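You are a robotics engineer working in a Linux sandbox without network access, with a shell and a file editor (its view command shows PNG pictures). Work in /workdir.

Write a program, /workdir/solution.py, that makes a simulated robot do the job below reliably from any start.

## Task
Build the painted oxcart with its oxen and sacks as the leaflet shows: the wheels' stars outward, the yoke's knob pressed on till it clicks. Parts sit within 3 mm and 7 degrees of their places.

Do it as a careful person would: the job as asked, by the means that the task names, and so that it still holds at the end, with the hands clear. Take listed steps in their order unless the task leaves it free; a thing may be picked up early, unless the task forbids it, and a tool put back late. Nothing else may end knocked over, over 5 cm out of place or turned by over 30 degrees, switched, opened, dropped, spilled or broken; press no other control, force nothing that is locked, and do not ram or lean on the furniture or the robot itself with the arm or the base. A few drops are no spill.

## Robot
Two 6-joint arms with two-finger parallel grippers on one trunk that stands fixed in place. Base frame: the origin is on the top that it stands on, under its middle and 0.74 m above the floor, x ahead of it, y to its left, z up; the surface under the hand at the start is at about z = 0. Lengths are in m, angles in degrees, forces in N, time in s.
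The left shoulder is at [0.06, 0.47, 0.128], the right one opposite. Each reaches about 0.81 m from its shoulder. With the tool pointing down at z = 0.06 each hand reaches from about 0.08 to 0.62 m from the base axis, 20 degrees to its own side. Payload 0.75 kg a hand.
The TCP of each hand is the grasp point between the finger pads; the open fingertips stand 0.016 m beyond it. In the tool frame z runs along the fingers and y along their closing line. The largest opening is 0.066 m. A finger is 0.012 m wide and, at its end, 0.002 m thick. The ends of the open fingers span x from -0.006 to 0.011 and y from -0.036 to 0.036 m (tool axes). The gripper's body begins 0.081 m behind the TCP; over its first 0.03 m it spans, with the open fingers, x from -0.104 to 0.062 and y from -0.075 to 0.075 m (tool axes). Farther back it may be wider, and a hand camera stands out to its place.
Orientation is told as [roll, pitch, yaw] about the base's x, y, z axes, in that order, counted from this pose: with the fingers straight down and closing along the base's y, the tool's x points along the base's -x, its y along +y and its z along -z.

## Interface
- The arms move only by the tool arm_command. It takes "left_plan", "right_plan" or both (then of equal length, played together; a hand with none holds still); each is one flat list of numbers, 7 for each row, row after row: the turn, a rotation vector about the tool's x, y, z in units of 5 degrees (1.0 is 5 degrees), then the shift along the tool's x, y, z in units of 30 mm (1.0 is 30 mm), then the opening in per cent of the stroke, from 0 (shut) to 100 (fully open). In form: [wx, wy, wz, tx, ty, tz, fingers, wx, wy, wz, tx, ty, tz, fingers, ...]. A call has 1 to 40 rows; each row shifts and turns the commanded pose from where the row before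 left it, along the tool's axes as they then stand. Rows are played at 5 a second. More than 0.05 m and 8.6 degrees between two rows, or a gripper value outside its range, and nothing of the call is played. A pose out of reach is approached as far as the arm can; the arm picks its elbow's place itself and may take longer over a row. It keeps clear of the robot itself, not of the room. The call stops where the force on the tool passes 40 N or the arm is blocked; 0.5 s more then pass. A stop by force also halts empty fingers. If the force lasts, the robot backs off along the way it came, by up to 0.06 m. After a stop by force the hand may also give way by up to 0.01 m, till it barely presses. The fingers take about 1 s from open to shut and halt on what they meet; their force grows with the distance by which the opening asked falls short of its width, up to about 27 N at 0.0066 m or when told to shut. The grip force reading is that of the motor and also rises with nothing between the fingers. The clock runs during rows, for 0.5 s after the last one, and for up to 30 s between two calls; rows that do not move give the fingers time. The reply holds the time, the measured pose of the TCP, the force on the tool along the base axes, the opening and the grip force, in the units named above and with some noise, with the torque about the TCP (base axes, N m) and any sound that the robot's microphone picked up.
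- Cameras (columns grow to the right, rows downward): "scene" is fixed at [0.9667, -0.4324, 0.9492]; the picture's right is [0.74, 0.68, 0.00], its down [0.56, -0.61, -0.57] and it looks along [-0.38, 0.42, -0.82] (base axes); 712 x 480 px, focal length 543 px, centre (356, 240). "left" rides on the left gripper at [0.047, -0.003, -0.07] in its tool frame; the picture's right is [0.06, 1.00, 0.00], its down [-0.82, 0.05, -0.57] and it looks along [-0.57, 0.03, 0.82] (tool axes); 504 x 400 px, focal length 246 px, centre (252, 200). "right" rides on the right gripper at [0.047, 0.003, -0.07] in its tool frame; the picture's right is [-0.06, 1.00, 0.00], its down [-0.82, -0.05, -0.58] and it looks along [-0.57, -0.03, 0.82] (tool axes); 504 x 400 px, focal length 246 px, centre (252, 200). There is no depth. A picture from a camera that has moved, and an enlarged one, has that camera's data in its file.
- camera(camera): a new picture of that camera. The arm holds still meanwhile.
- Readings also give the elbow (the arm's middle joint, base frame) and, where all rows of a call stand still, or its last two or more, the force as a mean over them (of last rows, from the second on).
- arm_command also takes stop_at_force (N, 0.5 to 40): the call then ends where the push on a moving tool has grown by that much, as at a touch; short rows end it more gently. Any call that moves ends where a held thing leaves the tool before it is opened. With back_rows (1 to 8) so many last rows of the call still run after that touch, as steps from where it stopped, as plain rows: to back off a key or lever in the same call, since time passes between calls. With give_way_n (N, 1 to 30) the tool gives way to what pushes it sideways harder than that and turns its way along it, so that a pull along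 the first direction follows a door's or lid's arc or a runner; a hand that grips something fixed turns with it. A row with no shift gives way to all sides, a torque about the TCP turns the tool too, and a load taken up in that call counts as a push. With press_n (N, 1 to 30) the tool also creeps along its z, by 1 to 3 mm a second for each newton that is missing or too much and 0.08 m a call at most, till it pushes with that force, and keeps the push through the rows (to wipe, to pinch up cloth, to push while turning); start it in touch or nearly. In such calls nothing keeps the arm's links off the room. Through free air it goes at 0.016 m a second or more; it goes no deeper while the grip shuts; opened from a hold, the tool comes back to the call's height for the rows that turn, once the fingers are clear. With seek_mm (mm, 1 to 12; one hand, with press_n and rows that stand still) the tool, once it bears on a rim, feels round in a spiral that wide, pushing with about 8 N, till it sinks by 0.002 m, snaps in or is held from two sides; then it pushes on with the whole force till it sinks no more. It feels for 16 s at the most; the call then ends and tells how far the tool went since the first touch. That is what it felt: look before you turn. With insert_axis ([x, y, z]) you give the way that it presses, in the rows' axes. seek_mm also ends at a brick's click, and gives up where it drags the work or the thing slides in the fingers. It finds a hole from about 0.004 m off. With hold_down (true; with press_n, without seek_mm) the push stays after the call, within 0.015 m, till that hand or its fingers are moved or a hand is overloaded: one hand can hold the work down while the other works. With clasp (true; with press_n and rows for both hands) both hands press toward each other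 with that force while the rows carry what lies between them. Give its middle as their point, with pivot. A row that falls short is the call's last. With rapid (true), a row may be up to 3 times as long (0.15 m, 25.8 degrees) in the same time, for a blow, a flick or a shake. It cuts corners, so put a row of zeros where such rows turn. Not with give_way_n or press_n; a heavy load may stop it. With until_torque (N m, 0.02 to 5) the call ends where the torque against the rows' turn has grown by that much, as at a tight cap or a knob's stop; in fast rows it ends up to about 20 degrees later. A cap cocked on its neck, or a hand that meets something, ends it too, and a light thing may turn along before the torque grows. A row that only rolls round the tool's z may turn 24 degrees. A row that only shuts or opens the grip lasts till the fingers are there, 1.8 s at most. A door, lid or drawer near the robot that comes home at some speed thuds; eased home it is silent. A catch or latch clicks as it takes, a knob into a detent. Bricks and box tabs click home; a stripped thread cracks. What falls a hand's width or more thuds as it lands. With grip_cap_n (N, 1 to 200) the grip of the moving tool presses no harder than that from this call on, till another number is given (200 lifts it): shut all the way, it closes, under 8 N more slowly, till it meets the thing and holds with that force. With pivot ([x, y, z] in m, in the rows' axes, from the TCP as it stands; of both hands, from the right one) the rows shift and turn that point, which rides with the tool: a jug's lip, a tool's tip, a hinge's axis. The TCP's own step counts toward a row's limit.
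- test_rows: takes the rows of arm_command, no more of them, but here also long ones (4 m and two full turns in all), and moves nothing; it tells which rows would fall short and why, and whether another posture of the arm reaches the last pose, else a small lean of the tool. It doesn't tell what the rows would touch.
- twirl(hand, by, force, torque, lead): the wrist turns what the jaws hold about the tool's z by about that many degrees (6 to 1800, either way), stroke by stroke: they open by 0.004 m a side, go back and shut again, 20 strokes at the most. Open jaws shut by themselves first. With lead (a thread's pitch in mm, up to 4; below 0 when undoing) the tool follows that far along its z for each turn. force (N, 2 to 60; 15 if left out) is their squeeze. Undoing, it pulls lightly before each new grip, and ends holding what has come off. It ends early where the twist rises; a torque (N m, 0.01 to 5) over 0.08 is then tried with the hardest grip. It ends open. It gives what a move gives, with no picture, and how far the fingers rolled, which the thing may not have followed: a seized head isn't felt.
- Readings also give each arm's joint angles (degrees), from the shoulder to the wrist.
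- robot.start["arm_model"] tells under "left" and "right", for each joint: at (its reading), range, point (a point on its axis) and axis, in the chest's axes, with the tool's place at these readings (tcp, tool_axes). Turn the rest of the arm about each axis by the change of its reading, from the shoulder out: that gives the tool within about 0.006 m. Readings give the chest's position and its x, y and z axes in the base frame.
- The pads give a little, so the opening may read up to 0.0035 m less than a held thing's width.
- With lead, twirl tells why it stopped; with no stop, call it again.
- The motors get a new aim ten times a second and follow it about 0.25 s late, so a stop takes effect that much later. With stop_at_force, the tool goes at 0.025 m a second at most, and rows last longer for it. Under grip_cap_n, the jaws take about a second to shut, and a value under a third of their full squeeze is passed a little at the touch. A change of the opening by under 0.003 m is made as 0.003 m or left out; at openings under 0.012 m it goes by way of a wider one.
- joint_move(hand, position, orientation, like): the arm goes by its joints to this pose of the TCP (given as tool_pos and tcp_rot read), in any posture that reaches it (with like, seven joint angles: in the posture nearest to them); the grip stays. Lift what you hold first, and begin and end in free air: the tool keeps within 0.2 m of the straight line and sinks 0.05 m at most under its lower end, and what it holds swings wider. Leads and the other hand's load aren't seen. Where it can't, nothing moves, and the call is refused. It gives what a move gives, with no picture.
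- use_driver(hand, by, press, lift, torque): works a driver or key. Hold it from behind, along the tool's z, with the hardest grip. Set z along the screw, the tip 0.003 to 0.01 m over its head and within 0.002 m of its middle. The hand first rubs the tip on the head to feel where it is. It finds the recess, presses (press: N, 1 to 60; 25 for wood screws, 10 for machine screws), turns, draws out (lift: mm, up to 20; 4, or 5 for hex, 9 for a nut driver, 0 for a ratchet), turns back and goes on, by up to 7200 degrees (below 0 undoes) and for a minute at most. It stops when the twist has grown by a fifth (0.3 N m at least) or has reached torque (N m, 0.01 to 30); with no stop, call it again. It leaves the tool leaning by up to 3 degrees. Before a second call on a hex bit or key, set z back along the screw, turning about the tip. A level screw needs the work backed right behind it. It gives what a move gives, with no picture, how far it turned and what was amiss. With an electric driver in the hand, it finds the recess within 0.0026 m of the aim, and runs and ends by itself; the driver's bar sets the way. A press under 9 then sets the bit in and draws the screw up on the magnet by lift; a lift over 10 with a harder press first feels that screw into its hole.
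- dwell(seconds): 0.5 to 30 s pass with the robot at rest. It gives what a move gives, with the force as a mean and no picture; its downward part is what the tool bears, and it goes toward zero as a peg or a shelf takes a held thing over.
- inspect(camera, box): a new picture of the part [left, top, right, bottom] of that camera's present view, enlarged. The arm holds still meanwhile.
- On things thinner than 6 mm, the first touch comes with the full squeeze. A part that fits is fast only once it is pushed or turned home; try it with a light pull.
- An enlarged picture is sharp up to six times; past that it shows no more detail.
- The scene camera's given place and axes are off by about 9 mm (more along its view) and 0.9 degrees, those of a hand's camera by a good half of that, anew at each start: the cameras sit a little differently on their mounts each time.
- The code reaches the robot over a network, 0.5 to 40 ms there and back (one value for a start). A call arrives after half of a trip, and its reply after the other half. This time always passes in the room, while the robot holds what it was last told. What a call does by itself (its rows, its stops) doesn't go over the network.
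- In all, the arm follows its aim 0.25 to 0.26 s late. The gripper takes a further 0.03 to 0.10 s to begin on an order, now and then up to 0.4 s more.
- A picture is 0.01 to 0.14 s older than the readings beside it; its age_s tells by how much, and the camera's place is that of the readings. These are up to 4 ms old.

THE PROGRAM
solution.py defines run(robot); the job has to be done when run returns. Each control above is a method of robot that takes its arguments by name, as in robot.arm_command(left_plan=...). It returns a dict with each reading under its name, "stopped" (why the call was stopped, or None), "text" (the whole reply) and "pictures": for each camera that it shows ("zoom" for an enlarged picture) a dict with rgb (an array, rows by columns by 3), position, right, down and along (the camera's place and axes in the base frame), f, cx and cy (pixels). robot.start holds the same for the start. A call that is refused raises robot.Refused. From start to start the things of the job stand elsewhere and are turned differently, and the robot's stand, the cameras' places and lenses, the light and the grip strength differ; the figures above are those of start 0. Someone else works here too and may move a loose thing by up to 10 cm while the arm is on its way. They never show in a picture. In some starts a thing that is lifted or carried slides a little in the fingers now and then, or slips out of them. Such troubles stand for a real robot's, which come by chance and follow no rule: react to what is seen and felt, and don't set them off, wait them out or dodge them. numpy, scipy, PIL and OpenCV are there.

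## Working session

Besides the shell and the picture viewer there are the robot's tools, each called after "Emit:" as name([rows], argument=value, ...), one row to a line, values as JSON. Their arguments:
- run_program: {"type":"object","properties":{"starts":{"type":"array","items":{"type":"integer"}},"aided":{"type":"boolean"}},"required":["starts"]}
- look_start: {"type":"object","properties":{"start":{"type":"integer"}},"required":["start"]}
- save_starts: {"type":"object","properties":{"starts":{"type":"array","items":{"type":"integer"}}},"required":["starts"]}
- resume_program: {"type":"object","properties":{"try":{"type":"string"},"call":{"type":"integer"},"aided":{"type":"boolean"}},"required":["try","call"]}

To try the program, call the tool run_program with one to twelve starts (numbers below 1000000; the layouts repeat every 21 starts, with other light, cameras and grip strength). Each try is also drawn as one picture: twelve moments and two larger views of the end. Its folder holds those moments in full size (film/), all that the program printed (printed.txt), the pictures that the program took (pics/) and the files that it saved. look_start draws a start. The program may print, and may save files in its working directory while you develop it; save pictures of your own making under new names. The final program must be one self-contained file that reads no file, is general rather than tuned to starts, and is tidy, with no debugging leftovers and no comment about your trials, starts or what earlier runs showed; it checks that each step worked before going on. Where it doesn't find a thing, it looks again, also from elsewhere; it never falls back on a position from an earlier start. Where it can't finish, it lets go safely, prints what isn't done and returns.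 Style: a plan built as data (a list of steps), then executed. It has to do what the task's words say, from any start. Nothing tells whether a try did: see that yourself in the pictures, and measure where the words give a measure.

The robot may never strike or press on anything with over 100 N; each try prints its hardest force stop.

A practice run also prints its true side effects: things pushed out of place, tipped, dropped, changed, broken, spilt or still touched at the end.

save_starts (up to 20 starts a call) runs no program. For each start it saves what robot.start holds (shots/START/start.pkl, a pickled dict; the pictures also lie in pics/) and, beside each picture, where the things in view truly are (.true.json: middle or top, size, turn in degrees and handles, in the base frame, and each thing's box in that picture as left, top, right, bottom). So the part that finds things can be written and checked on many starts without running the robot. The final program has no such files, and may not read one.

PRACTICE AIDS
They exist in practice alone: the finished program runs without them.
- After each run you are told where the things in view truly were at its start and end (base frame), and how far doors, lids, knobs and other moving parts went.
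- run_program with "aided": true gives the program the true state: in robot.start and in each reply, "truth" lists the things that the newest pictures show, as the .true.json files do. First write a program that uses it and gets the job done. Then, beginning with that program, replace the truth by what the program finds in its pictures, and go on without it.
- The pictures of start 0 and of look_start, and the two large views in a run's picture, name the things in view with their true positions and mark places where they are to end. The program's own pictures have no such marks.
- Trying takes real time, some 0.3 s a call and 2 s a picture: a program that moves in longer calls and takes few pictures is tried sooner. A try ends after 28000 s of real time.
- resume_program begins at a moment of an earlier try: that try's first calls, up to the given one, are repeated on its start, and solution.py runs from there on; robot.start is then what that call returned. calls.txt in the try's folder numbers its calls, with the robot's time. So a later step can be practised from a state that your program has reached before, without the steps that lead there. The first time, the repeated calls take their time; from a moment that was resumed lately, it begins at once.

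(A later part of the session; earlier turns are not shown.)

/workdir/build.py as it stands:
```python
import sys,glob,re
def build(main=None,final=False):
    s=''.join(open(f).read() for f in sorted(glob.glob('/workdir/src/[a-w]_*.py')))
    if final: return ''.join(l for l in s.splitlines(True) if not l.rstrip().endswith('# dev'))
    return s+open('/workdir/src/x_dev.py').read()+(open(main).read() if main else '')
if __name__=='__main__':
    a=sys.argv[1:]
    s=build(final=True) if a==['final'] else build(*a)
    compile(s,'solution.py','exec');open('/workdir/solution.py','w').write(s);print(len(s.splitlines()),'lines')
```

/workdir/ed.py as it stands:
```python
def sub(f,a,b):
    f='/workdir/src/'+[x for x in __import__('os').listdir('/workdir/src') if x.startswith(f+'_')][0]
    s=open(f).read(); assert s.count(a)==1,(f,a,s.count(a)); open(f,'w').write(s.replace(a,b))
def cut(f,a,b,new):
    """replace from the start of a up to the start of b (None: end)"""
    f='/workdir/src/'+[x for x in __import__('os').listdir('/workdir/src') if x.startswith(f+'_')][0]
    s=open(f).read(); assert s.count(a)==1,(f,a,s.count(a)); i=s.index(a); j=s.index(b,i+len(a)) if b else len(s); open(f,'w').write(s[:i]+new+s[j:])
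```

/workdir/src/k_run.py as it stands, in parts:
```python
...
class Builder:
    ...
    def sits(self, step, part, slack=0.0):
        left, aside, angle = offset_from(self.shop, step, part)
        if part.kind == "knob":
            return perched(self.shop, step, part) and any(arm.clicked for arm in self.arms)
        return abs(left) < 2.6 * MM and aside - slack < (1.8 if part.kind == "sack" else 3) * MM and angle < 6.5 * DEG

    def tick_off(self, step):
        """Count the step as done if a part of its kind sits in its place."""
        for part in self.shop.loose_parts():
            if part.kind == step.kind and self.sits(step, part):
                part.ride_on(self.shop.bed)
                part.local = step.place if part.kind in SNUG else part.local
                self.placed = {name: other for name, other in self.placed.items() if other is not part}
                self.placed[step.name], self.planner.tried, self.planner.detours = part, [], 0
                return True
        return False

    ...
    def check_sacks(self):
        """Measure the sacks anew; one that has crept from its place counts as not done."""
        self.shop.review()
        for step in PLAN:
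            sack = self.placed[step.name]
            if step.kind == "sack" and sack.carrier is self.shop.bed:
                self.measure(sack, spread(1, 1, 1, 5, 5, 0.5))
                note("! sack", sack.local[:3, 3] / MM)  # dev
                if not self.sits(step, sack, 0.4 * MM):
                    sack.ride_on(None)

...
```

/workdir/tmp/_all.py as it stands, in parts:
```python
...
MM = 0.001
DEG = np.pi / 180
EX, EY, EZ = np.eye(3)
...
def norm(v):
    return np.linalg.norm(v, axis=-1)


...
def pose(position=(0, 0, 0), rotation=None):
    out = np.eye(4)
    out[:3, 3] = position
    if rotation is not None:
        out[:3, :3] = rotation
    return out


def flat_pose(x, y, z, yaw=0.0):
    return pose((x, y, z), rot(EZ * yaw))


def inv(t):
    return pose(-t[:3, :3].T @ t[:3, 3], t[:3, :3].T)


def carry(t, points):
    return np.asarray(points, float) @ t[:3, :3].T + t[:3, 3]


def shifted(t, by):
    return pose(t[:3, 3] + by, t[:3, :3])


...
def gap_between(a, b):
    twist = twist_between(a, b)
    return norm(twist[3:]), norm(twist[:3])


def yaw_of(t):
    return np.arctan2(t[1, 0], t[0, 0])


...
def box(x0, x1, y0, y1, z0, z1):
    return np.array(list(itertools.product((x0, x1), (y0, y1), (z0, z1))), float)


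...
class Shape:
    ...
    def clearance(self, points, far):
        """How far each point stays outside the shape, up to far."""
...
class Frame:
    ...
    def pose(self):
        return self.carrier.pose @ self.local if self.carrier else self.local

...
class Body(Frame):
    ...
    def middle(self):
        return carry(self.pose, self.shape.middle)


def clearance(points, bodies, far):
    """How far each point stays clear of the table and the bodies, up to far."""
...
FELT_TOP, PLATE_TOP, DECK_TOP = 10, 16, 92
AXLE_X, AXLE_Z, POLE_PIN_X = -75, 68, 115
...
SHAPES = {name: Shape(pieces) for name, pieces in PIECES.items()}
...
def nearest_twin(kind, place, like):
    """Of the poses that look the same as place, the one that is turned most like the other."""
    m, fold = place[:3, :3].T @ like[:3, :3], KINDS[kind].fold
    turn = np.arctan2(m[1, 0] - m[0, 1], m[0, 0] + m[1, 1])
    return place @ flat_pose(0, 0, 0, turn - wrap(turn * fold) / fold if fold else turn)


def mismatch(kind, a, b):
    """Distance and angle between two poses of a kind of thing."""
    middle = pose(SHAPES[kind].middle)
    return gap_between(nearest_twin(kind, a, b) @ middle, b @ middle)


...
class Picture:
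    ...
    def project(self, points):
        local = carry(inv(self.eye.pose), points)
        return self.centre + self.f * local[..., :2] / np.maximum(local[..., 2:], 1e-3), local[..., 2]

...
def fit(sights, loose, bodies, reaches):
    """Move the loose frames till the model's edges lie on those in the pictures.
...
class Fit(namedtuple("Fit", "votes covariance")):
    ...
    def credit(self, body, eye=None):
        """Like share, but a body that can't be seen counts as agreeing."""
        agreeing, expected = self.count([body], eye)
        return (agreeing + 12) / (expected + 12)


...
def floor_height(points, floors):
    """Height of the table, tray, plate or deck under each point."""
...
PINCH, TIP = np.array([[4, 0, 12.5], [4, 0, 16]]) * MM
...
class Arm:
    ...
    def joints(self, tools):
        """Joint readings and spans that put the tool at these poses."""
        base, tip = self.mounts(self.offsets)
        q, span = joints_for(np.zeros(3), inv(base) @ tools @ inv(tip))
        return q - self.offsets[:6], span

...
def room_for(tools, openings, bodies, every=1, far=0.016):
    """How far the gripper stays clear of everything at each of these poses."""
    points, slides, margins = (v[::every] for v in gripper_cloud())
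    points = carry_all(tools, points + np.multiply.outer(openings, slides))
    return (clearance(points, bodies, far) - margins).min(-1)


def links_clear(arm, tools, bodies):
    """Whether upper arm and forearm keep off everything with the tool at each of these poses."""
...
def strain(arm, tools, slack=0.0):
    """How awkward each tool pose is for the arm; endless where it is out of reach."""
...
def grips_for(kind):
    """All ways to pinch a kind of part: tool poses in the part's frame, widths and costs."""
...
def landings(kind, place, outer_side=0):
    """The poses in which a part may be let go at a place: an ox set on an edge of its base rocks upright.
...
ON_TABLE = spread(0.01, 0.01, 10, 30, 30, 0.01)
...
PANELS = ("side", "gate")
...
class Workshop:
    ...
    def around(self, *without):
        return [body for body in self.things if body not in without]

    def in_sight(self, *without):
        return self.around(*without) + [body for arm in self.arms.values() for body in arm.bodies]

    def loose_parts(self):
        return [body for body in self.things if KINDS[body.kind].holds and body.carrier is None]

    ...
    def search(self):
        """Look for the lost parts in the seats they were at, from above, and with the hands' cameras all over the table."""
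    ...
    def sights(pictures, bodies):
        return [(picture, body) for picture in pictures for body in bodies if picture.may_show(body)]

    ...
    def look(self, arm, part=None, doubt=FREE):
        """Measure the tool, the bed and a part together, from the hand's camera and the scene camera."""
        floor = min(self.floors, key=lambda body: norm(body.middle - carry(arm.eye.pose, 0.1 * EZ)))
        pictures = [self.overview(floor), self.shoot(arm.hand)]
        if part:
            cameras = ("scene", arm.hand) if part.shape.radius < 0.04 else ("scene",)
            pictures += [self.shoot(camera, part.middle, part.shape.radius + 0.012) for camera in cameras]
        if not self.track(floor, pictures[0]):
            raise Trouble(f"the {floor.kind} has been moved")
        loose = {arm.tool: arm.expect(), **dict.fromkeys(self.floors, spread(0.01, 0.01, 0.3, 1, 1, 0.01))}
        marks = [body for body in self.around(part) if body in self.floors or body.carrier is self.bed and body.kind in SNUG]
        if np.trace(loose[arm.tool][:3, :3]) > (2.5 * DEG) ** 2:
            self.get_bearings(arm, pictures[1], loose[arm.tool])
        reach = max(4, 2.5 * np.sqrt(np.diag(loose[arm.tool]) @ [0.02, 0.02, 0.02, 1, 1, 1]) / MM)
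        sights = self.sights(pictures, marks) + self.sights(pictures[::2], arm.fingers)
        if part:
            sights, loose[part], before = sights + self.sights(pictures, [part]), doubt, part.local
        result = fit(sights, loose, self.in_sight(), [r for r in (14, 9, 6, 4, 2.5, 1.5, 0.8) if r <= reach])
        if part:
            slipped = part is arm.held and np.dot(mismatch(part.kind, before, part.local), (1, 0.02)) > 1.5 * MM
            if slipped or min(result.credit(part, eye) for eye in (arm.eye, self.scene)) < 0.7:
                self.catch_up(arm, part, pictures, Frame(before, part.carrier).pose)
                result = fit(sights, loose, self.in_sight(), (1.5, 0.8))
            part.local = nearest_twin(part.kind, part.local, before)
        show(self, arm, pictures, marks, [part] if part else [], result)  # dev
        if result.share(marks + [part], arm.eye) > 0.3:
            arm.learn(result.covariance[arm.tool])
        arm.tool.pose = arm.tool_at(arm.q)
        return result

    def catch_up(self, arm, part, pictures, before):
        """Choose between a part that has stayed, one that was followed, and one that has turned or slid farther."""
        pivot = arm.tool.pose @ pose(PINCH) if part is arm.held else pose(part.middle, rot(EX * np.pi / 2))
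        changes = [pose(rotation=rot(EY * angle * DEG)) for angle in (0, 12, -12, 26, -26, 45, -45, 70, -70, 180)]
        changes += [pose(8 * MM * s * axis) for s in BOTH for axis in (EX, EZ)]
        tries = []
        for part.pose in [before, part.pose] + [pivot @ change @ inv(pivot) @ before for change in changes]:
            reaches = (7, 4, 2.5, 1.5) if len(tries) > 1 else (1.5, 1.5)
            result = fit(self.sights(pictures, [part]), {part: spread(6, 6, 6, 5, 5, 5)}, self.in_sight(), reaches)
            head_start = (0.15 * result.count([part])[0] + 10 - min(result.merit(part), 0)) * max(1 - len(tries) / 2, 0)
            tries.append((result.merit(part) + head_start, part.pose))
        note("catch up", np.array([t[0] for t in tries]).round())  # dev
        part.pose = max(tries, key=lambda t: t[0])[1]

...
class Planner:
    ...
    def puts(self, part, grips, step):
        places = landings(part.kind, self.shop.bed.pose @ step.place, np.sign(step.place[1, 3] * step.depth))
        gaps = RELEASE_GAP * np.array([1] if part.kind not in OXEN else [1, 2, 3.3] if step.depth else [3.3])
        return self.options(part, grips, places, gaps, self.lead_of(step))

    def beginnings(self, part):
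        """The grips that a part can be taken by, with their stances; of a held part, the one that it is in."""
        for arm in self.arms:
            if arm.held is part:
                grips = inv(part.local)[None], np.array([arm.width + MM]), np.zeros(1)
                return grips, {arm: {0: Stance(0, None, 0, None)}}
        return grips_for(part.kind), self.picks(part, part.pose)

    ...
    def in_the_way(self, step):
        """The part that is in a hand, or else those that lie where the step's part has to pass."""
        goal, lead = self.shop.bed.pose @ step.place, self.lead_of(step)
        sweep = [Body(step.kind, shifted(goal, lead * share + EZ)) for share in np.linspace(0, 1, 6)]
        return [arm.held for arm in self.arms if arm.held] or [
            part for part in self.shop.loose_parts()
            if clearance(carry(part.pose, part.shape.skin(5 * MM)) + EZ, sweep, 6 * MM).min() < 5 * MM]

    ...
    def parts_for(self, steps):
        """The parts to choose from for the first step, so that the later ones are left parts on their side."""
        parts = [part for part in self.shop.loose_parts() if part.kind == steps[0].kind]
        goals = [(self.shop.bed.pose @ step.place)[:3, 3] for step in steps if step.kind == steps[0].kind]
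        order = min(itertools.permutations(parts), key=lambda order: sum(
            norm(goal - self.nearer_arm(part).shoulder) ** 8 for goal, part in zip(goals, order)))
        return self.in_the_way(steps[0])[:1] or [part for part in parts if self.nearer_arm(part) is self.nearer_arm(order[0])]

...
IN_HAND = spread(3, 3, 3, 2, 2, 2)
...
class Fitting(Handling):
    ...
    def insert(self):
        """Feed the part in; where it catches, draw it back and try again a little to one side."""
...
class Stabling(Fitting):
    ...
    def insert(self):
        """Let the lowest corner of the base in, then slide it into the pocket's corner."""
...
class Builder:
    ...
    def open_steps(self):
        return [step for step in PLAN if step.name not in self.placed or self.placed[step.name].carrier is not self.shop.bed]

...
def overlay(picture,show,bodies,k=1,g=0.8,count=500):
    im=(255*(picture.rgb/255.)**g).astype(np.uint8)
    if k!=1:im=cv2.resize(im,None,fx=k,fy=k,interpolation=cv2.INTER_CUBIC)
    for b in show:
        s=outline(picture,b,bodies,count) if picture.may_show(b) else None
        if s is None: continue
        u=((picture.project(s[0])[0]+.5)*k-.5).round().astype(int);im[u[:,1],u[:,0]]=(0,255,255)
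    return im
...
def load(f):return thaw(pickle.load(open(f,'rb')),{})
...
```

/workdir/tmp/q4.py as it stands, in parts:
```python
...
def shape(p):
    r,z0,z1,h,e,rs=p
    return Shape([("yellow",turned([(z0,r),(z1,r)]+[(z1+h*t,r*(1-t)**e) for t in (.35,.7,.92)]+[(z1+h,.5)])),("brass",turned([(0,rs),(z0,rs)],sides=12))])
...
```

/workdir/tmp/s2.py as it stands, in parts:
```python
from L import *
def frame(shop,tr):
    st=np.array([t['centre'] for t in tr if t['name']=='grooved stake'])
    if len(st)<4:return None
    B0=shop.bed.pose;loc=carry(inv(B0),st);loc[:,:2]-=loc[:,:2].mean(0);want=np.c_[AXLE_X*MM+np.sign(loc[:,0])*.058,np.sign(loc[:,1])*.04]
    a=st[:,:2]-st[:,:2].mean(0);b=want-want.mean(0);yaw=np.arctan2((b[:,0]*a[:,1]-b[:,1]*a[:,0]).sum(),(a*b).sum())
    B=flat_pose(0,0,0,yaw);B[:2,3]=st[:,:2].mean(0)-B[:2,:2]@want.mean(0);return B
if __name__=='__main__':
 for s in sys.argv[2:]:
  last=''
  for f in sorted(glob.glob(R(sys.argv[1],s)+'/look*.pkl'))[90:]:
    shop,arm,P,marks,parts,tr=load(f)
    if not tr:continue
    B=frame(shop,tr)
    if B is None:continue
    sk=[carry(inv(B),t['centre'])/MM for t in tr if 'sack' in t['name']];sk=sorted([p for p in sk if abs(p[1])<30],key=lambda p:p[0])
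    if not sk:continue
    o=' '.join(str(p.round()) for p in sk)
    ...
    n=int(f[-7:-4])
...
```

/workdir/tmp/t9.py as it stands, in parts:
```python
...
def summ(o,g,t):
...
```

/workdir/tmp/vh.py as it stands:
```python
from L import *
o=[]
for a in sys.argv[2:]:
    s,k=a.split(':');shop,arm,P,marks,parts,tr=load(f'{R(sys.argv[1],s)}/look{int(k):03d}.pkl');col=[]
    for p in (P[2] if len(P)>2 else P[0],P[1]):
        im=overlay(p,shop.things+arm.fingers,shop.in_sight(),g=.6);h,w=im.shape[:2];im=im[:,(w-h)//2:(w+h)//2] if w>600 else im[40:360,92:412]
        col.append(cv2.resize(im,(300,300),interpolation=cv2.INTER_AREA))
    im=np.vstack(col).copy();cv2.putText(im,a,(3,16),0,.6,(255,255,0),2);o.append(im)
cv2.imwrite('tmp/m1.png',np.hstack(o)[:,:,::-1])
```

View /workdir/tmp/m1.png

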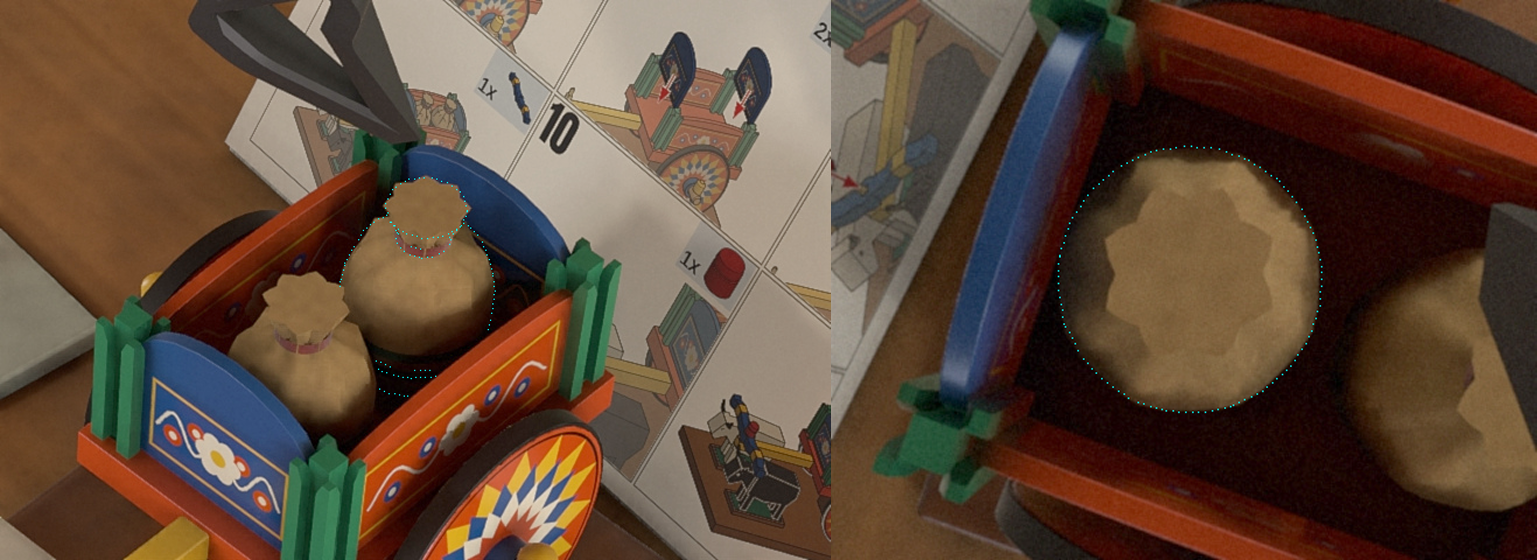

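```bash
cd /workdir && cat > tmp/s6.py <<'E'
import sys;sys.path.insert(0,'tmp')
from s2 import *
import re
def cases(runs=('036','038')):
    out=[]
    for d in sorted(sum([glob.glob(f'runs/{r}_*') for r in runs],[])):
        L=open(d+'/out.txt').read().splitlines()
        for i,l in enumerate(L):
            if '! sack' in l:
                m=re.search(r'look(\d+)',L[i-1])
                if m and 'sack' in L[i-1]:out.append(f'{d}/look{int(m[1]):03d}.pkl')
    return out
def truth_of(shop,tr,part):
    B=frame(shop,tr)
    if B is None:return None
    me=carry(inv(shop.bed.pose),part.middle)
    c=[carry(inv(B),t['centre']) for t in tr if 'sack' in t['name']]
    c=min(c,key=lambda p:norm(p-me)) if c else None
    return None if c is None or norm(c-me)>.015 else (c[:2]/MM,B)
if __name__=='__main__':
  E=[]
  for f in cases():
    shop,arm,P,marks,parts,tr=load(f);s=parts[0];t=truth_of(shop,tr,s)
    if t is None:continue
    me=carry(inv(shop.bed.pose),s.middle)/MM;o=carry(inv(shop.bed.pose),s.pose[:3,3])/MM
    w=carry(inv(t[1]),s.middle)[:2]/MM
    cam=carry(inv(shop.bed.pose),arm.eye.pose[:3,3])/MM-me
    E.append([*(me[:2]-t[0]),*(o[:2]-t[0]),*(w-t[0])])
    print(f[5:-4],t[0].round(1),'mid',(me[:2]-t[0]).round(1),'org',(o[:2]-t[0]).round(1),'world',(w-t[0]).round(1),'z',round(o[2],1),'cam',cam.round())
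  E=np.array(E);print(E.mean(0),E.std(0))
E
./py tmp/s6.py | tail -32
```

```text
038_start38/look175 [-100.     0.9] mid [0.1 0.4] org [-1.2 -0.9] world [ -2.  -10.3] z 93.9 cam [ -7.  -1. 182.]
038_start38/look193 [-48.   2.] mid [0.4 0.7] org [-0.8 -0.8] world [ -1.7 -10.1] z 93.8 cam [  2.   7. 183.]
038_start38/look194 [-100.     0.5] mid [0.1 0.8] org [-2.1 -0.9] world [ -2.  -10.3] z 94.7 cam [  6.   6. 184.]
038_start38/look203 [-48.   2.] mid [0.4 0.7] org [-0.6 -0.9] world [ -1.7 -10.1] z 93.8 cam [  4.   6. 184.]
038_start38/look204 [-100.1    1.5] mid [0.4 0.5] org [-1.5 -0.8] world [ -1.8 -10.6] z 94.1 cam [  6.   4. 186.]
038_start40/look192 [-48.3  -2.5] mid [0.2 0.2] org [-1.   1.3] world [7.9 6.9] z 93.7 cam [ -1.   8. 184.]
038_start40/look193 [-102.3   -0.5] mid [-0.1  0.5] org [-0.5  0.5] world [7.7 7.5] z 92.7 cam [ -1.   7. 183.]
038_start41/look194 [-47.2  -0.6] mid [0.7 0.7] org [0.7 0.5] world [20.3  6.1] z 92.2 cam [-38.  13. 174.]
038_start41/look195 [-100.8    0.9] mid [ 0. -0.] org [-0.9 -0.8] world [19.7  4.5] z 92.9 cam [ -3.   5. 178.]
038_start45/look229 [-49.1   1.3] mid [0.8 0.6] org [-0.5 -0.4] world [-20.5   3.8] z 93.8 cam [ -8.  -3. 180.]
038_start45/look230 [-99.4   2. ] mid [0.4 0.4] org [-0.3 -0.2] world [-20.9   4.3] z 93.4 cam [  5. -10. 184.]
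038_start45/look239 [-49.1   1.3] mid [0.7 0.7] org [-1.4 -0.5] world [-20.6   3.9] z 94.6 cam [ -3.  -1. 184.]
038_start45/look240 [-100.7    0.2] mid [0.7 0.6] org [-1.  -0.7] world [-20.7   4.6] z 94.3 cam [  4.  -9. 189.]
038_start45/look249 [-49.2   0.3] mid [0.1 0.1] org [-1.  -0.7] world [-21.2   3.3] z 94.0 cam [ -0.  -8. 184.]
038_start45/look250 [-100.7    0.2] mid [0.8 0.7] org [-0.9 -0.8] world [-20.6   4.6] z 94.6 cam [ -5.   1. 184.]
038_start45/look261 [-46.    1.9] mid [-0.7  0.4] org [-2.6 -0.9] world [-22.    3.5] z 93.8 cam [ -5.   0. 183.]
038_start45/look262 [-100.7    0.2] mid [1.  0.6] org [-1.4 -1.2] world [-20.4   4.6] z 94.9 cam [ -3.   3. 184.]
038_start45/look280 [-46.    1.9] mid [-0.4  0.6] org [-2.4 -0.8] world [-21.7   3.7] z 94.2 cam [ -6.  -0. 182.]
038_start45/look281 [-99.4   2. ] mid [0.7 0.1] org [-1.6 -1.7] world [-20.6   4. ] z 94.9 cam [  5.  -6. 183.]
038_start45/look307 [-46.1   2.6] mid [-0.3 -0.1] org [-2.3 -1.4] world [-21.8   3. ] z 94.2 cam [ -4.  -3. 181.]
038_start45/look308 [-99.   -0.3] mid [0.6 0.7] org [-1.2 -1.2] world [-20.9   4.8] z 94.8 cam [ -3.   6. 177.]
038_start45/look316 [-46.1   2.6] mid [-0.4 -0.2] org [-2.6 -1.8] world [-21.9   2.9] z 94.5 cam [ -5.   0. 185.]
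038_start45/look317 [-101.8    1.1] mid [ 0.1 -0. ] org [-1.5 -0.9] world [-21.4   4.1] z 94.1 cam [  3.  -6. 187.]
038_start47/look193 [-48.3   2.9] mid [-0.6  0.4] org [-0.6  0.8] world [  5.2 -23.2] z 93.0 cam [ 21. -32. 181.]
038_start47/look194 [-101.3    1.1] mid [-0.1 -0.1] org [ 0.6 -0.7] world [  5.6 -23.1] z 92.5 cam [ 63. -19. 170.]
038_start47/look204 [-46.2  -0. ] mid [-0.5  0.1] org [-0.7 -0.1] world [  5.2 -23.5] z 92.5 cam [ 21. -30. 184.]
038_start47/look205 [-101.3    1.1] mid [-0.  -0.1] org [ 1.  -0.6] world [  5.7 -23.2] z 92.6 cam [ 64. -18. 172.]
038_start50/look178 [-46.5  -1.6] mid [-0.3  0.1] org [1.  1.2] world [1.7 0.1] z 93.9 cam [  4. -36. 177.]
038_start50/look179 [-100.8   -2.2] mid [-0.6  0.8] org [-1.2  1.8] world [1.3 0.8] z 92.7 cam [ 31. -17. 185.]
038_start50/look189 [-47.3   0.5] mid [-0.9 -0.3] org [0.2 0.8] world [ 1.1 -0.3] z 93.9 cam [  5. -37. 180.]
038_start50/look190 [-100.8   -2.2] mid [-0.1  0.3] org [0.8 1.7] world [1.8 0.2] z 94.2 cam [ 29. -18. 184.]
[ 0.1   0.26 -0.78 -0.44 -5.81 -0.61] [ 0.5   0.4   1.08  0.99 12.11  9.96]
```

```bash
cd /workdir && cat > tmp/s7.py <<'E'
import sys;sys.path.insert(0,'tmp')
from s6 import *
o=[]
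for f in sys.argv[1:]:
    shop,arm,P,marks,parts,tr=load(f'runs/038_start{f.split(":")[0]}/look{int(f.split(":")[1]):03d}.pkl');s=parts[0]
    print(f,'tilt',(s.pose[:2,2]/DEG).round(1),'z',s.pose[2,3]/MM, arm.held is s)
    if not arm.held:
        s.pose=flat_pose(*s.middle[:2],floor_height(s.middle,shop.floors),0)
        fit(shop.sights(P,[s]),{s:ON_TABLE},shop.in_sight(),(2.5,1.5,.8))
    p=P[2];a=overlay(p,parts,shop.in_sight(),g=.55,k=1.5,count=200);c=(p.project(s.middle)[0]*1.5).astype(int)
    o.append(a[max(c[1]-260,0):,max(c[0]-180,0):][:520,:360])
cv2.imwrite('tmp/m1.png',np.hstack(o)[:,:,::-1])
E
grep -n -E "GET front sack|look12[6-9]|look13[0-2]" runs/038_start45/out.txt | cut -c1-140 | head; ./py tmp/s7.py 45:317 45:127 45:130 38:204
```

```text
585:[1259 1076] look126 left dtool [-0.04  0.01  0.06  0.4   0.14  0.26] share 0.72 0.86 gate 0.79/0.76
587:[1269 1076] STEP GET front sack  R 1.1 z [ 0.34  0.36 -0.87] x [-0.59 -0.63 -0.5 ]
589:[1275 1092] look127 right dtool [-0.29  0.31  0.11  0.44  0.01 -0.78] share 0.65 0.9 sack 0.57/0.62
591:[1281 1098] look128 right dtool [ 0.09 -0.23 -0.2   0.34 -0.08 -0.18] share 0.63 0.9 sack 0.57/0.64
598:[1294 1110] look129 right dtool [ 0.05 -0.22 -0.21 -0.24 -0.18  0.08] share 0.55 0.91 sack 0.56/0.64
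602:[1299 1117] look130 right dtool [-0.13  0.07  0.03 -0.25  0.5  -0.9 ] share 0.54 0.88 sack 0.52/0.58
610:[1310 1132] look131 right dtool [ 0.25  0.03  0.02 -0.06 -0.66  1.11] share 0.59 0.87 sack 0.33/0.57
617:[1319 1142] look132 right dtool [ 0.13  0.08  0.05  0.54 -0.08 -0.1 ] share 0.52 0.87 sack 0.24/0.62
648:[1370 1200] STEP GET front sack  L 1.25 z [ 0.39 -0.52 -0.77] x [-0.46  0.61 -0.64]
698:[1459 1336] STEP GET front sack  R 1.7 z [-0.06  0.5  -0.87] x [-0.1   0.86  0.5 ]
45:317 tilt [2.3 1.9] z 93.89749384884828 False
45:127 tilt [-0.7 -0.2] z 9.985462823107353 False
45:130 tilt [-0.2  0.6] z 167.4330675644548 True
38:204 tilt [3.1 2.2] z 93.98316483909854 False
```

View /workdir/tmp/m1.png

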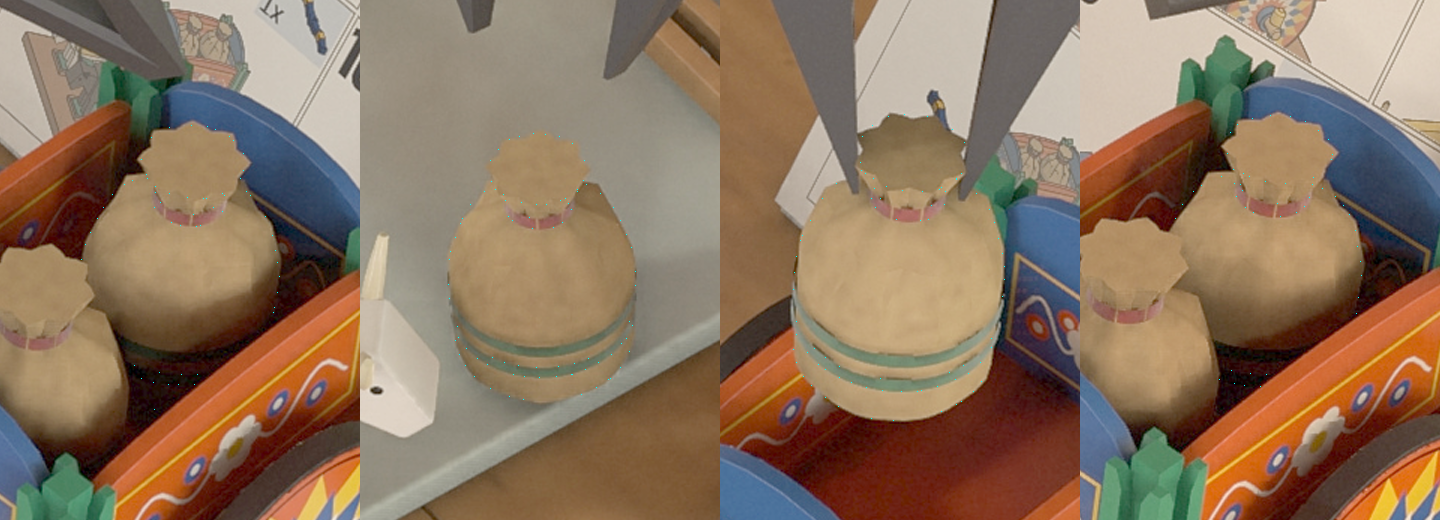

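```bash
cd /workdir; ./G 038 25 1925 2010 | cut -c1-170 | grep -v "catch up"; ./py tmp/vh.py 038 23:139 25:237 45:283 25:204
```

```text
./G: line 3: printf: 038: invalid octal number
awk: fatal: cannot open file `runs/003_start25/out.txt' for reading: No such file or directory
```

View /workdir/tmp/m1.png

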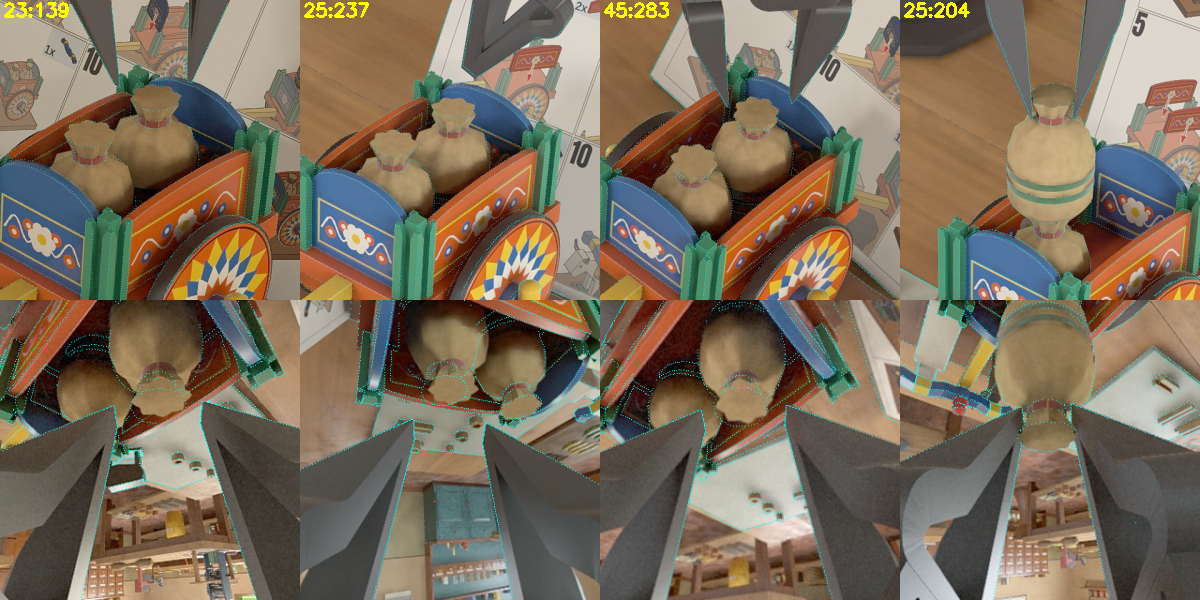

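```bash
cd /workdir && sed -n '/^def likely_spots/,$p' src/e_find.py; grep -n "work space" src/c_parts.py
```

```text
def likely_spots(picture, body, others, count):
    """Points over the table where patches of the body's telling paint are left unexplained."""
    paint, origin = KINDS[body.kind].paint, picture.eye.pose[:3, 3]
    known = drawn(picture, others, (0, 0), picture.size)[0]
    rays = picture.rays(np.stack(np.meshgrid(*map(np.arange, picture.size)), -1))
    height = min(body.shape.middle[2], 0.04) + FELT_TOP * MM
    depth = (height - origin[2]) / np.minimum(rays[..., 2], -0.05)
    spots = origin + rays * depth[..., None]
    inside = ((spots[..., :2] > TABLE[0]) & (spots[..., :2] < TABLE[1])).all(-1)
    if not inside.any():
        return
    size = min(body.shape.radius, 0.12) * picture.f / np.median(depth[inside])
    like = likeness(features(picture.rgb), paint) * (inside & ~claimed(known, paint))
    like = like / (1 + commonness(picture.rgb, inside) / size ** 2)
    like = cv2.GaussianBlur(np.float32(like), None, max(size / 4, 1.0))
    for _ in range(count):
        _, peak, _, at = cv2.minMaxLoc(like)
        if peak < 0.04:
            return
        yield spots[at[1], at[0]]
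        cv2.circle(like, at, int(size) + 3, 0, -1)


def in_plain_view(picture, body, others):
    """1 if most of the body's outline shows, down to 0 if it is all hidden."""
    showing, whole = (outline(picture, body, bodies) for bodies in (others, []))
    return min(1, len(showing[0]) / (0.6 * len(whole[0]) + 1)) if whole else 0


def identify(pictures, body, spot, others, floors):
    """Try each way that the body may lie near a spot; returns how well the best fits the pictures, and its pose."""
    picture, origin = pictures[0], pictures[0].eye.pose[:3, 3]
    trials = [(rest, resting_on_ray(body.shape, rotation, origin, spot - origin, floors))
              for rest, rotation in rest_rotations(body.kind, 12)]
    trial = Body(body.kind, trials[0][1])
    evidence = Evidence(picture, trial, others)
    ranked = sorted(((*evidence.slide(place, 26), rest) for rest, place in trials), key=lambda t: -t[0])
    chosen, results = [], [(0.0, 0.0, None)]
    for score, place, rest in ranked:
        rivals = [other for other, other_rest in chosen if other_rest == rest]
        if score > 0.6 * ranked[0][0] > 0 and len(rivals) < 4 and all(
                mismatch(body.kind, place, other)[1] > 40 * DEG for other in rivals):
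            chosen.append((place, rest))
    reach = np.clip(body.shape.radius / MM / 8, 2, 16)
    for place, _ in chosen[:8]:
        place = evidence.slide(place, 4)[1]
        trial.pose = resting_on_ray(body.shape, place[:3, :3], origin, carry(place, body.shape.middle) - origin, floors)
        lean, sights = 6 if floors else 1, [(each, trial) for each in pictures]
        for scale in (1, 0.7, 0.4):
            result = fit(sights, {trial: spread(lean, lean, 15, 20, 20, 3)}, others, (reach * scale, reach * scale * 0.6))
        agree = result.share([trial]) * in_plain_view(picture, trial, others)
        score, mean, _ = evidence.best_shift(trial.pose, 0)
        results.append((score * agree, agree * min(mean, 0.8) / 0.8, trial.pose))
    return max(results, key=lambda t: t[0])[1:]
104:    "work space": [("plain", box(-165, 165, -135, 135, 0, 200))],
```

```bash
cd /workdir && sed -i 's/%03d. \$1/%03d" $((10#$1))/' G; cat G; cat > tmp/ed3.py <<'E'
from ed import *
sub('c','''    "work space": [("plain", box(-165, 165, -135, 135, 0, 200))],''','''    "work space": [("plain", box(-165, 165, -135, 135, 0, 200))],
    "shade": [("plain", box(AXLE_X - 55, AXLE_X + 55, -32, 32, DECK_TOP, DECK_TOP + 30))],''')
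sub('h','''        return self.around(*without) + [body for arm in self.arms.values() for body in arm.bodies]
''','''        """All that may hide something: the things, the arms, and the deep shade in the closed cart."""
        closed = sum(body.kind in PANELS and body.carrier is self.bed for body in self.things) == 4
        return (self.around(*without) + [body for arm in self.arms.values() for body in arm.bodies]
                + [Body("shade", pose(), self.bed)] * closed)
''')
sub('i','''        return [arm.held for arm in self.arms if arm.held] or [
            part for part in self.shop.loose_parts()
''','''        return [arm.held for arm in self.arms if arm.held] or [
            part for part in sorted(self.shop.loose_parts(), key=lambda part: gap_between(part.pose, goal)[0])
''')
sub('i','''or else those that lie where the step's part has to pass."""''','''or else those that lie where the step's part has to pass, the nearest first."""''')
E
PYTHONPATH=. python3 tmp/ed3.py; cat > tmp/s8.py <<'E'
import sys;sys.path.insert(0,'tmp')
from s6 import *
# replay all sack looks inside the cart
import collections
E=collections.defaultdict(list)
for st in sys.argv[1:]:
  d=f'runs/038_start{st}'
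  for l in open(d+'/out.txt'):
    m=re.search(r'look(\d+).* sack ',l)
    if not m:continue
    shop,arm,P,marks,parts,tr=load(f'{d}/look{int(m[1]):03d}.pkl');s=parts[0]
    me=carry(inv(shop.bed.pose),s.middle)/MM
    if abs(me[1])>20 or me[2]>140:continue
    t=truth_of(shop,tr,s)
    if t is None:continue
    old=fit(shop.sights(P,[s]),{s:ON_TABLE*1e-6},[b for b in shop.in_sight() if b.kind!='shade'],(.8,)).credit(s)
    t0=norm(s.pose[:2,2])/DEG;held=arm.held is s
    z=min([x for x in tr if 'sack' in x['name']],key=lambda x:norm(carry(inv(t[1]),x['centre'])/MM-me))['centre'][2]
    s.pose=flat_pose(*s.middle[:2],z-.034,0)
    r=fit(shop.sights(P,[s]),{s:IN_HAND},shop.in_sight(),(4,2.5,1.5,.8))
    n=carry(inv(shop.bed.pose),s.middle)/MM
    E[held].append([*(me[:2]-t[0]),t0,me[2]-z/MM,old,*(n[:2]-t[0]),norm(s.pose[:2,2])/DEG,n[2]-z/MM,r.credit(s),min(r.credit(s,e) for e in (arm.eye,shop.scene))])
for k,e in E.items():
    e=np.array(e);print(k,len(e));print(e.mean(0));print(e.std(0));print(e.min(0));print(e.max(0))
E
./py tmp/s8.py 23 45 50
```

```text
#!/bin/sh
# G run start from to [pattern]
awk -F'[][]' -v a=$3 -v b=$4 '{split($2,x," "); if (x[1]>=a && x[1]<=b) print}' runs/$(printf %03d $1)_start$2/out.txt | grep -E "${5:-.}" | sed 's/  */ /g' | cut -c1-${W:-170}
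True 85
[-0.22 -0.22  1.25  0.32  0.52  0.01 -0.08  1.3   0.25  0.69  0.67]
[0.66 0.55 0.78 1.07 0.11 0.56 0.5  0.66 0.77 0.07 0.07]
[-2.25 -1.45  0.08 -1.36  0.35 -1.32 -1.4   0.16 -0.88  0.53  0.47]
[1.05 0.97 3.34 3.65 0.84 1.61 0.86 3.13 2.61 0.85 0.85]
False 103
[-0.06  0.08  2.92  1.01  0.58  0.02  0.11  1.85  0.69  0.7   0.67]
[0.75 0.71 1.43 1.05 0.13 0.54 0.51 0.94 0.82 0.07 0.06]
[-2.32 -1.81  0.17 -0.7   0.28 -1.43 -1.22  0.07 -1.    0.54  0.46]
[2.05 2.5  7.5  3.12 0.77 1.   1.32 4.09 2.25 0.85 0.79]
```

```bash
cd /workdir && sed -i 's/\$(printf %03d \$1)/$(echo 00$1 | grep -o "...$")/' G && cat > tmp/ed4.py <<'E'
from ed import *
sub('h','''            part.local = nearest_twin(part.kind, part.local, before)
''','''            part.local = nearest_twin(part.kind, part.local, before)
            if part.kind == "sack":
                self.steady(part, before if part is arm.held else pose())
''')
sub('h','''    def catch_up(self''','''    def steady(self, sack, attitude):
        """The cart's shade hides how a sack leans: keep its middle as seen, and its attitude as given."""
        foot, middle = carry(inv(self.bed.pose) @ sack.pose, [5 * MM * EZ]), sack.shape.middle
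        if SHAPES["shade"].clearance(foot, MM)[0] < 0 and mismatch("sack", attitude, sack.local)[1] < 8 * DEG:
            sack.local = shifted(attitude, carry(sack.local, middle) - carry(attitude, middle))

    def catch_up(self''')
cut('k','        return abs(left) < 2.6','\n\n    def tick_off','''        along, across = (4 * MM, 1.8 * MM) if part.kind == "sack" else (2.6 * MM, 3 * MM)
        return abs(left) < along and aside < across + slack and angle < 6.5 * DEG''')
sub('k','self.sits(step, sack, 0.4 * MM)','self.sits(step, sack, 0.25 * MM)')
E
PYTHONPATH=. python3 tmp/ed4.py; sed -n '/def sits/,/def tick_off/p' src/k_run.py; ./G 38 55 100 600 "STEP|! push|in hand" | cut -c1-180; ls runs/038_start55/at* | head -8; cat tmp/t9.py
```

```text
    def sits(self, step, part, slack=0.0):
        left, aside, angle = offset_from(self.shop, step, part)
        if part.kind == "knob":
            return perched(self.shop, step, part) and any(arm.clicked for arm in self.arms)
        along, across = (4 * MM, 1.8 * MM) if part.kind == "sack" else (2.6 * MM, 3 * MM)
        return abs(left) < along and aside < across + slack and angle < 6.5 * DEG

    def tick_off(self, step):
[149 178] ! push leaflet left [-65. 212. 80.5] [-18.87 -88. -0. ] 29.14 [-0.5 -0.42 -0.75] [-0.64 0.77 0. ]
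[186 211] ! push leaflet left [-14. 180. 28.] [-24.82 3.03 -0. ] 26.16 [-0.04 -0.08 -1. ] [ 0.5 0.86 -0.09]
[208 230] ! push bed left [110. 0. 94.] [-71.4 22.96 -0. ] 16.58 [-0.05 -0.29 -0.96] [ 0.17 0.94 -0.29]
[234 254] ! push bed left [110. 0. 94.] [-47.63 15.21 -0. ] 16.03 [-0.05 -0.29 -0.96] [ 0.17 0.94 -0.29]
[262 278] ! push bed left [110. 0. 94.] [-38.21 11.84 -0. ] 14.68 [-0.04 -0.08 -1. ] [ 0.5 0.86 -0.09]
[288 302] ! push leaflet right [-105. -212. 148.5] [-2.87 49.92 0. ] 30.87 [-0.24 0.42 -0.87] [-0.44 0.76 0.48]
[305 326] ! push leaflet right [ -90. -212. 123.] [ 2.62 39.91 0. ] 31.51 [-0.33 0.57 -0.75] [-0.38 0.65 0.66]
[329 344] ! push leaflet right [-105. -212. 148.5] [-1.96 32.94 0. ] 33.16 [-0.24 0.42 -0.87] [-0.44 0.76 0.48]
[351 362] ! push bed left [ 60. -88. 10.] [-24.47 -70.89 -0.04] 7.69 [-0.24 -0.42 -0.87] [ 0.44 0.76 -0.48]
[382 396] STEP GET left wheel R 0.84 z [ 0.64 -0.08 -0.77] x [-0.76 0.09 -0.64]
[411 420] in hand [-0.51 -0. -0.07 0.22 0.18 -0.95]
[411 420] STEP PUT left wheel R 0.88 z [ 0.64 -0.08 -0.77] x [-0.76 0.09 -0.64]
[444 451] try 1 0.33 [ 0.12 -0.01 0.37] [-0.46 -0.17 -0.37] in hand [ 0.65 -0.01 -0.28 0.05 -0.2 -0.65]
[460 457] ! push bed right [-15. 88. 10.] [ 7.04 59.59 0.03] 2.92 [ 0.15 0.25 -0.96] [-0.87 0.5 0. ]
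[490 491] ! push bed right [140. 88. 10.] [ 0.92 11.96 0.01] 2.18 [-0.07 0.06 -1. ] [-0.76 0.64 0.09]
[510 514] STEP GET right wheel L 1.36 z [ 0.63 -0.16 -0.76] x [-0.76 0.09 -0.64]
[543 540] in hand [ 3.65 0.01 0.09 -0.36 -2.08 -0.19]
[543 540] STEP PUT right wheel HAND L 17.19 z [ 0.14 -0.75 -0.65] x [-0.53 -0.61 0.59]
[565 573] STEP PUT right wheel HAND R 10.37 z [ 0.1 0.81 -0.58] x [ 0.59 -0.52 -0.62]
[588 607] STEP PUT right wheel HAND L 18.86 z [ 0.2 -0.66 -0.72] x [ 0.44 0.72 -0.54]
runs/038_start55/at1018.pkl
runs/038_start55/at1041.pkl
runs/038_start55/at1062.pkl
runs/038_start55/at1084.pkl
runs/038_start55/at1108.pkl
runs/038_start55/at1134.pkl
runs/038_start55/at149.pkl
runs/038_start55/at186.pkl
from L import *
sys.path.insert(0,'tmp');from t3 import sim
def state(f,name):
    shop=load(f'tmp/lay{f}.pkl')[0];k=[s.name for s in PLAN].index(name)
    print(sim(shop,PLAN[:k]));return shop,Planner(shop),PLAN[k]
def summ(o,g,t):
    for a,f in o.items():
        print('   ',t,a.hand,len(f),' '.join(f"{n}:{f[n].cost:.1f}" for n in few_best(f,8)),*[f[n].tool[:3,2] for n in few_best(f,1)])
if __name__=='__main__':
  for a in sys.argv[1:]:
    f,name=a.split(':');shop,P,s=state(f,name);print(a,shop.bed.pose[:3,3],round(yaw_of(shop.bed.pose)/DEG),[x.offsets[9:12]/MM for x in P.arms])
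    g=grips_for(s.kind)
    for p in shop.loose_parts():
        if p.kind==s.kind:
            print(p.kind,p.pose[:3,3]/MM,p.pose[:3,2]);summ(P.picks(p,p.pose),g,'pick');last=p
    summ(P.puts(last,g,s),g,'put')
    m=P.next_move(s,P.parts_for(PLAN[[t.name for t in PLAN].index(s.name):]));print(m.cost,m.arm and m.arm.hand,m.step and m.step.name)
```

```bash
cd /workdir && cat > tmp/t16.py <<'E'
from L import *
sys.path.insert(0,'tmp');from t9 import summ
for f in sys.argv[1:]:
    shop,b=load(f);P=b.planner;s=b.open_steps()[0];parts=P.parts_for(b.open_steps());p=parts[0]
    print(f,s.name,shop.bed.pose[:3,3],round(yaw_of(shop.bed.pose)/DEG),'leaflet',shop.leaflet.pose[:2,3],round(yaw_of(shop.leaflet.pose)/DEG))
    g=grips_for(p.kind);summ(P.puts(p,g,s),g,'put')
    for a in P.arms:
        if a.held:
            g1,_=P.beginnings(p);summ(P.puts(p,g1,s),g1,'held put')
            T=landings(p.kind,shop.bed.pose@s.place,np.sign(s.place[1,3]*s.depth))@g1[0][0];st=strain(a,T,2.5*MM);ok=np.isfinite(st)
            print('width',a.width,'pinch',carry(g1[0][0],PINCH)/MM,'strain',st[ok],'\nspan',a.joints(T)[1].min(),'links',links_clear(a,T[ok],shop.around(p)) if ok.any() else '')
            if ok.any():
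                for w in (g1[1][0],g1[1][0]+8*MM):print(' room others',room_for(T[ok],w,shop.around(p))/MM)
                print(' room self',room_for(T[ok],w,[Body(p.kind,shop.bed.pose@s.place)])/MM)
E
./py tmp/t16.py runs/038_start55/at510.pkl runs/038_start55/at543.pkl runs/038_start55/at588.pkl; ./PU 038 55 | head -12 | cut -c1-200
```

```text
runs/038_start55/at510.pkl right wheel [ 0.44  0.07 -0.  ] 173 leaflet [0.27 0.12] -4
    put left 9 140:1.3 137:1.4 58:1.7 55:1.7 52:1.7 134:3.5 49:3.7 185:8.6 [ 0.63 -0.16 -0.76]
    put right 0 
runs/038_start55/at543.pkl right wheel [ 0.44  0.06 -0.  ] 173 leaflet [0.27 0.12] -4
    put left 6 55:1.7 52:1.7 134:3.5 49:3.7 196:8.6 185:8.6 [ 0.63 -0.16 -0.76]
    put right 0 
    held put left 0 
    held put right 0 
width 0.0074 pinch [33.56 -0.17  0.23] strain [7.18 5.06 3.22 1.72 0.75 0.35 0.18 0.43 5.24] 
span 0.39062665871688856 links [False False False False False False False False False]
 room others [-7.2  -6.99 -1.33  2.    3.52  4.    4.74  4.78  4.  ]
 room others [-7.2  -7.77 -2.    0.    2.19  3.93  4.83  4.87  4.06]
 room self [3.74 3.74 3.74 3.74 3.74 3.74 3.74 3.74 3.74]
runs/038_start55/at588.pkl right wheel [0.44 0.07 0.  ] 173 leaflet [0.27 0.12] -4
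    put left 9 137:1.4 58:1.7 55:1.7 52:1.7 140:2.5 134:3.5 49:3.7 196:8.6 [ 0.63 -0.16 -0.76]
    put right 0 
    held put left 0 
    held put right 0 
width 0.0078 pinch [34.92 -0.29  0.02] strain [3.77 2.78 2.29 2.05 1.78 1.45 1.08 0.79 0.63 0.58 0.72 4.48 5.25] 
span 0.3889825356717148 links [False False False False False False False False False False False False False]
 room others [-111.18  -88.22  -60.73  -29.53  -14.35   -4.6     1.77    3.68    5.29    6.19    6.18    5.28 -128.9 ]
 room others [-111.18  -88.22  -60.73  -29.53  -14.35   -4.6     0.94    3.54    5.31    6.21    6.22    5.32 -128.9 ]
 room self [-111.18  -88.22  -60.73  -29.53   -1.26    4.05    4.05    4.05    4.05    4.05    4.05    4.05 -128.9 ]
[149 178] ! push leaflet left [-65. 212. 80.5] [-18.87 -88. -0. ] 29.14 [ -> -1.64 -17.48 -90.68]
[186 211] ! push leaflet left [-14. 180. 28.] [-24.82 3.03 -0. ] 26.16 [-0. -> 1.73 -31.4 -85.15]
[208 230] ! push bed left [110. 0. 94.] [-71.4 22.96 -0. ] 16.58 [-0.05 - -> 0.15 -15.77 4.66]
[234 254] ! push bed left [110. 0. 94.] [-47.63 15.21 -0. ] 16.03 [-0.05 - -> 0.62 -39.31 11.65]
[262 278] ! push bed left [110. 0. 94.] [-38.21 11.84 -0. ] 14.68 [-0.04 - -> -1.3 -74.63 27.52]
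[288 302] ! push leaflet right [-105. -212. 148.5] [-2.87 49.92 0. ] 30.87 -> 1.49 -37.04 -71.86]
[305 326] ! push leaflet right [ -90. -212. 123.] [ 2.62 39.91 0. ] 31.51 [-0 -> 1.79 -35.19 -31.84]
[329 344] ! push leaflet right [-105. -212. 148.5] [-1.96 32.94 0. ] 33.16 -> 1.3 -35.07 -0.45]
[351 362] ! push bed left [ 60. -88. 10.] [-24.47 -70.89 -0.04] 7.69 [-0.24 -0 -> 11.25 -86.34 -29.01]
[460 457] ! push bed right [-15. 88. 10.] [ 7.04 59.59 0.03] 2.92 [ 0.15 0.2 -> 13.4 -77.59 29.51]
[490 491] ! push bed right [140. 88. 10.] [ 0.92 11.96 0.01] 2.18 [-0.07 0.0 -> 11.25 -74.87 35.33]
```

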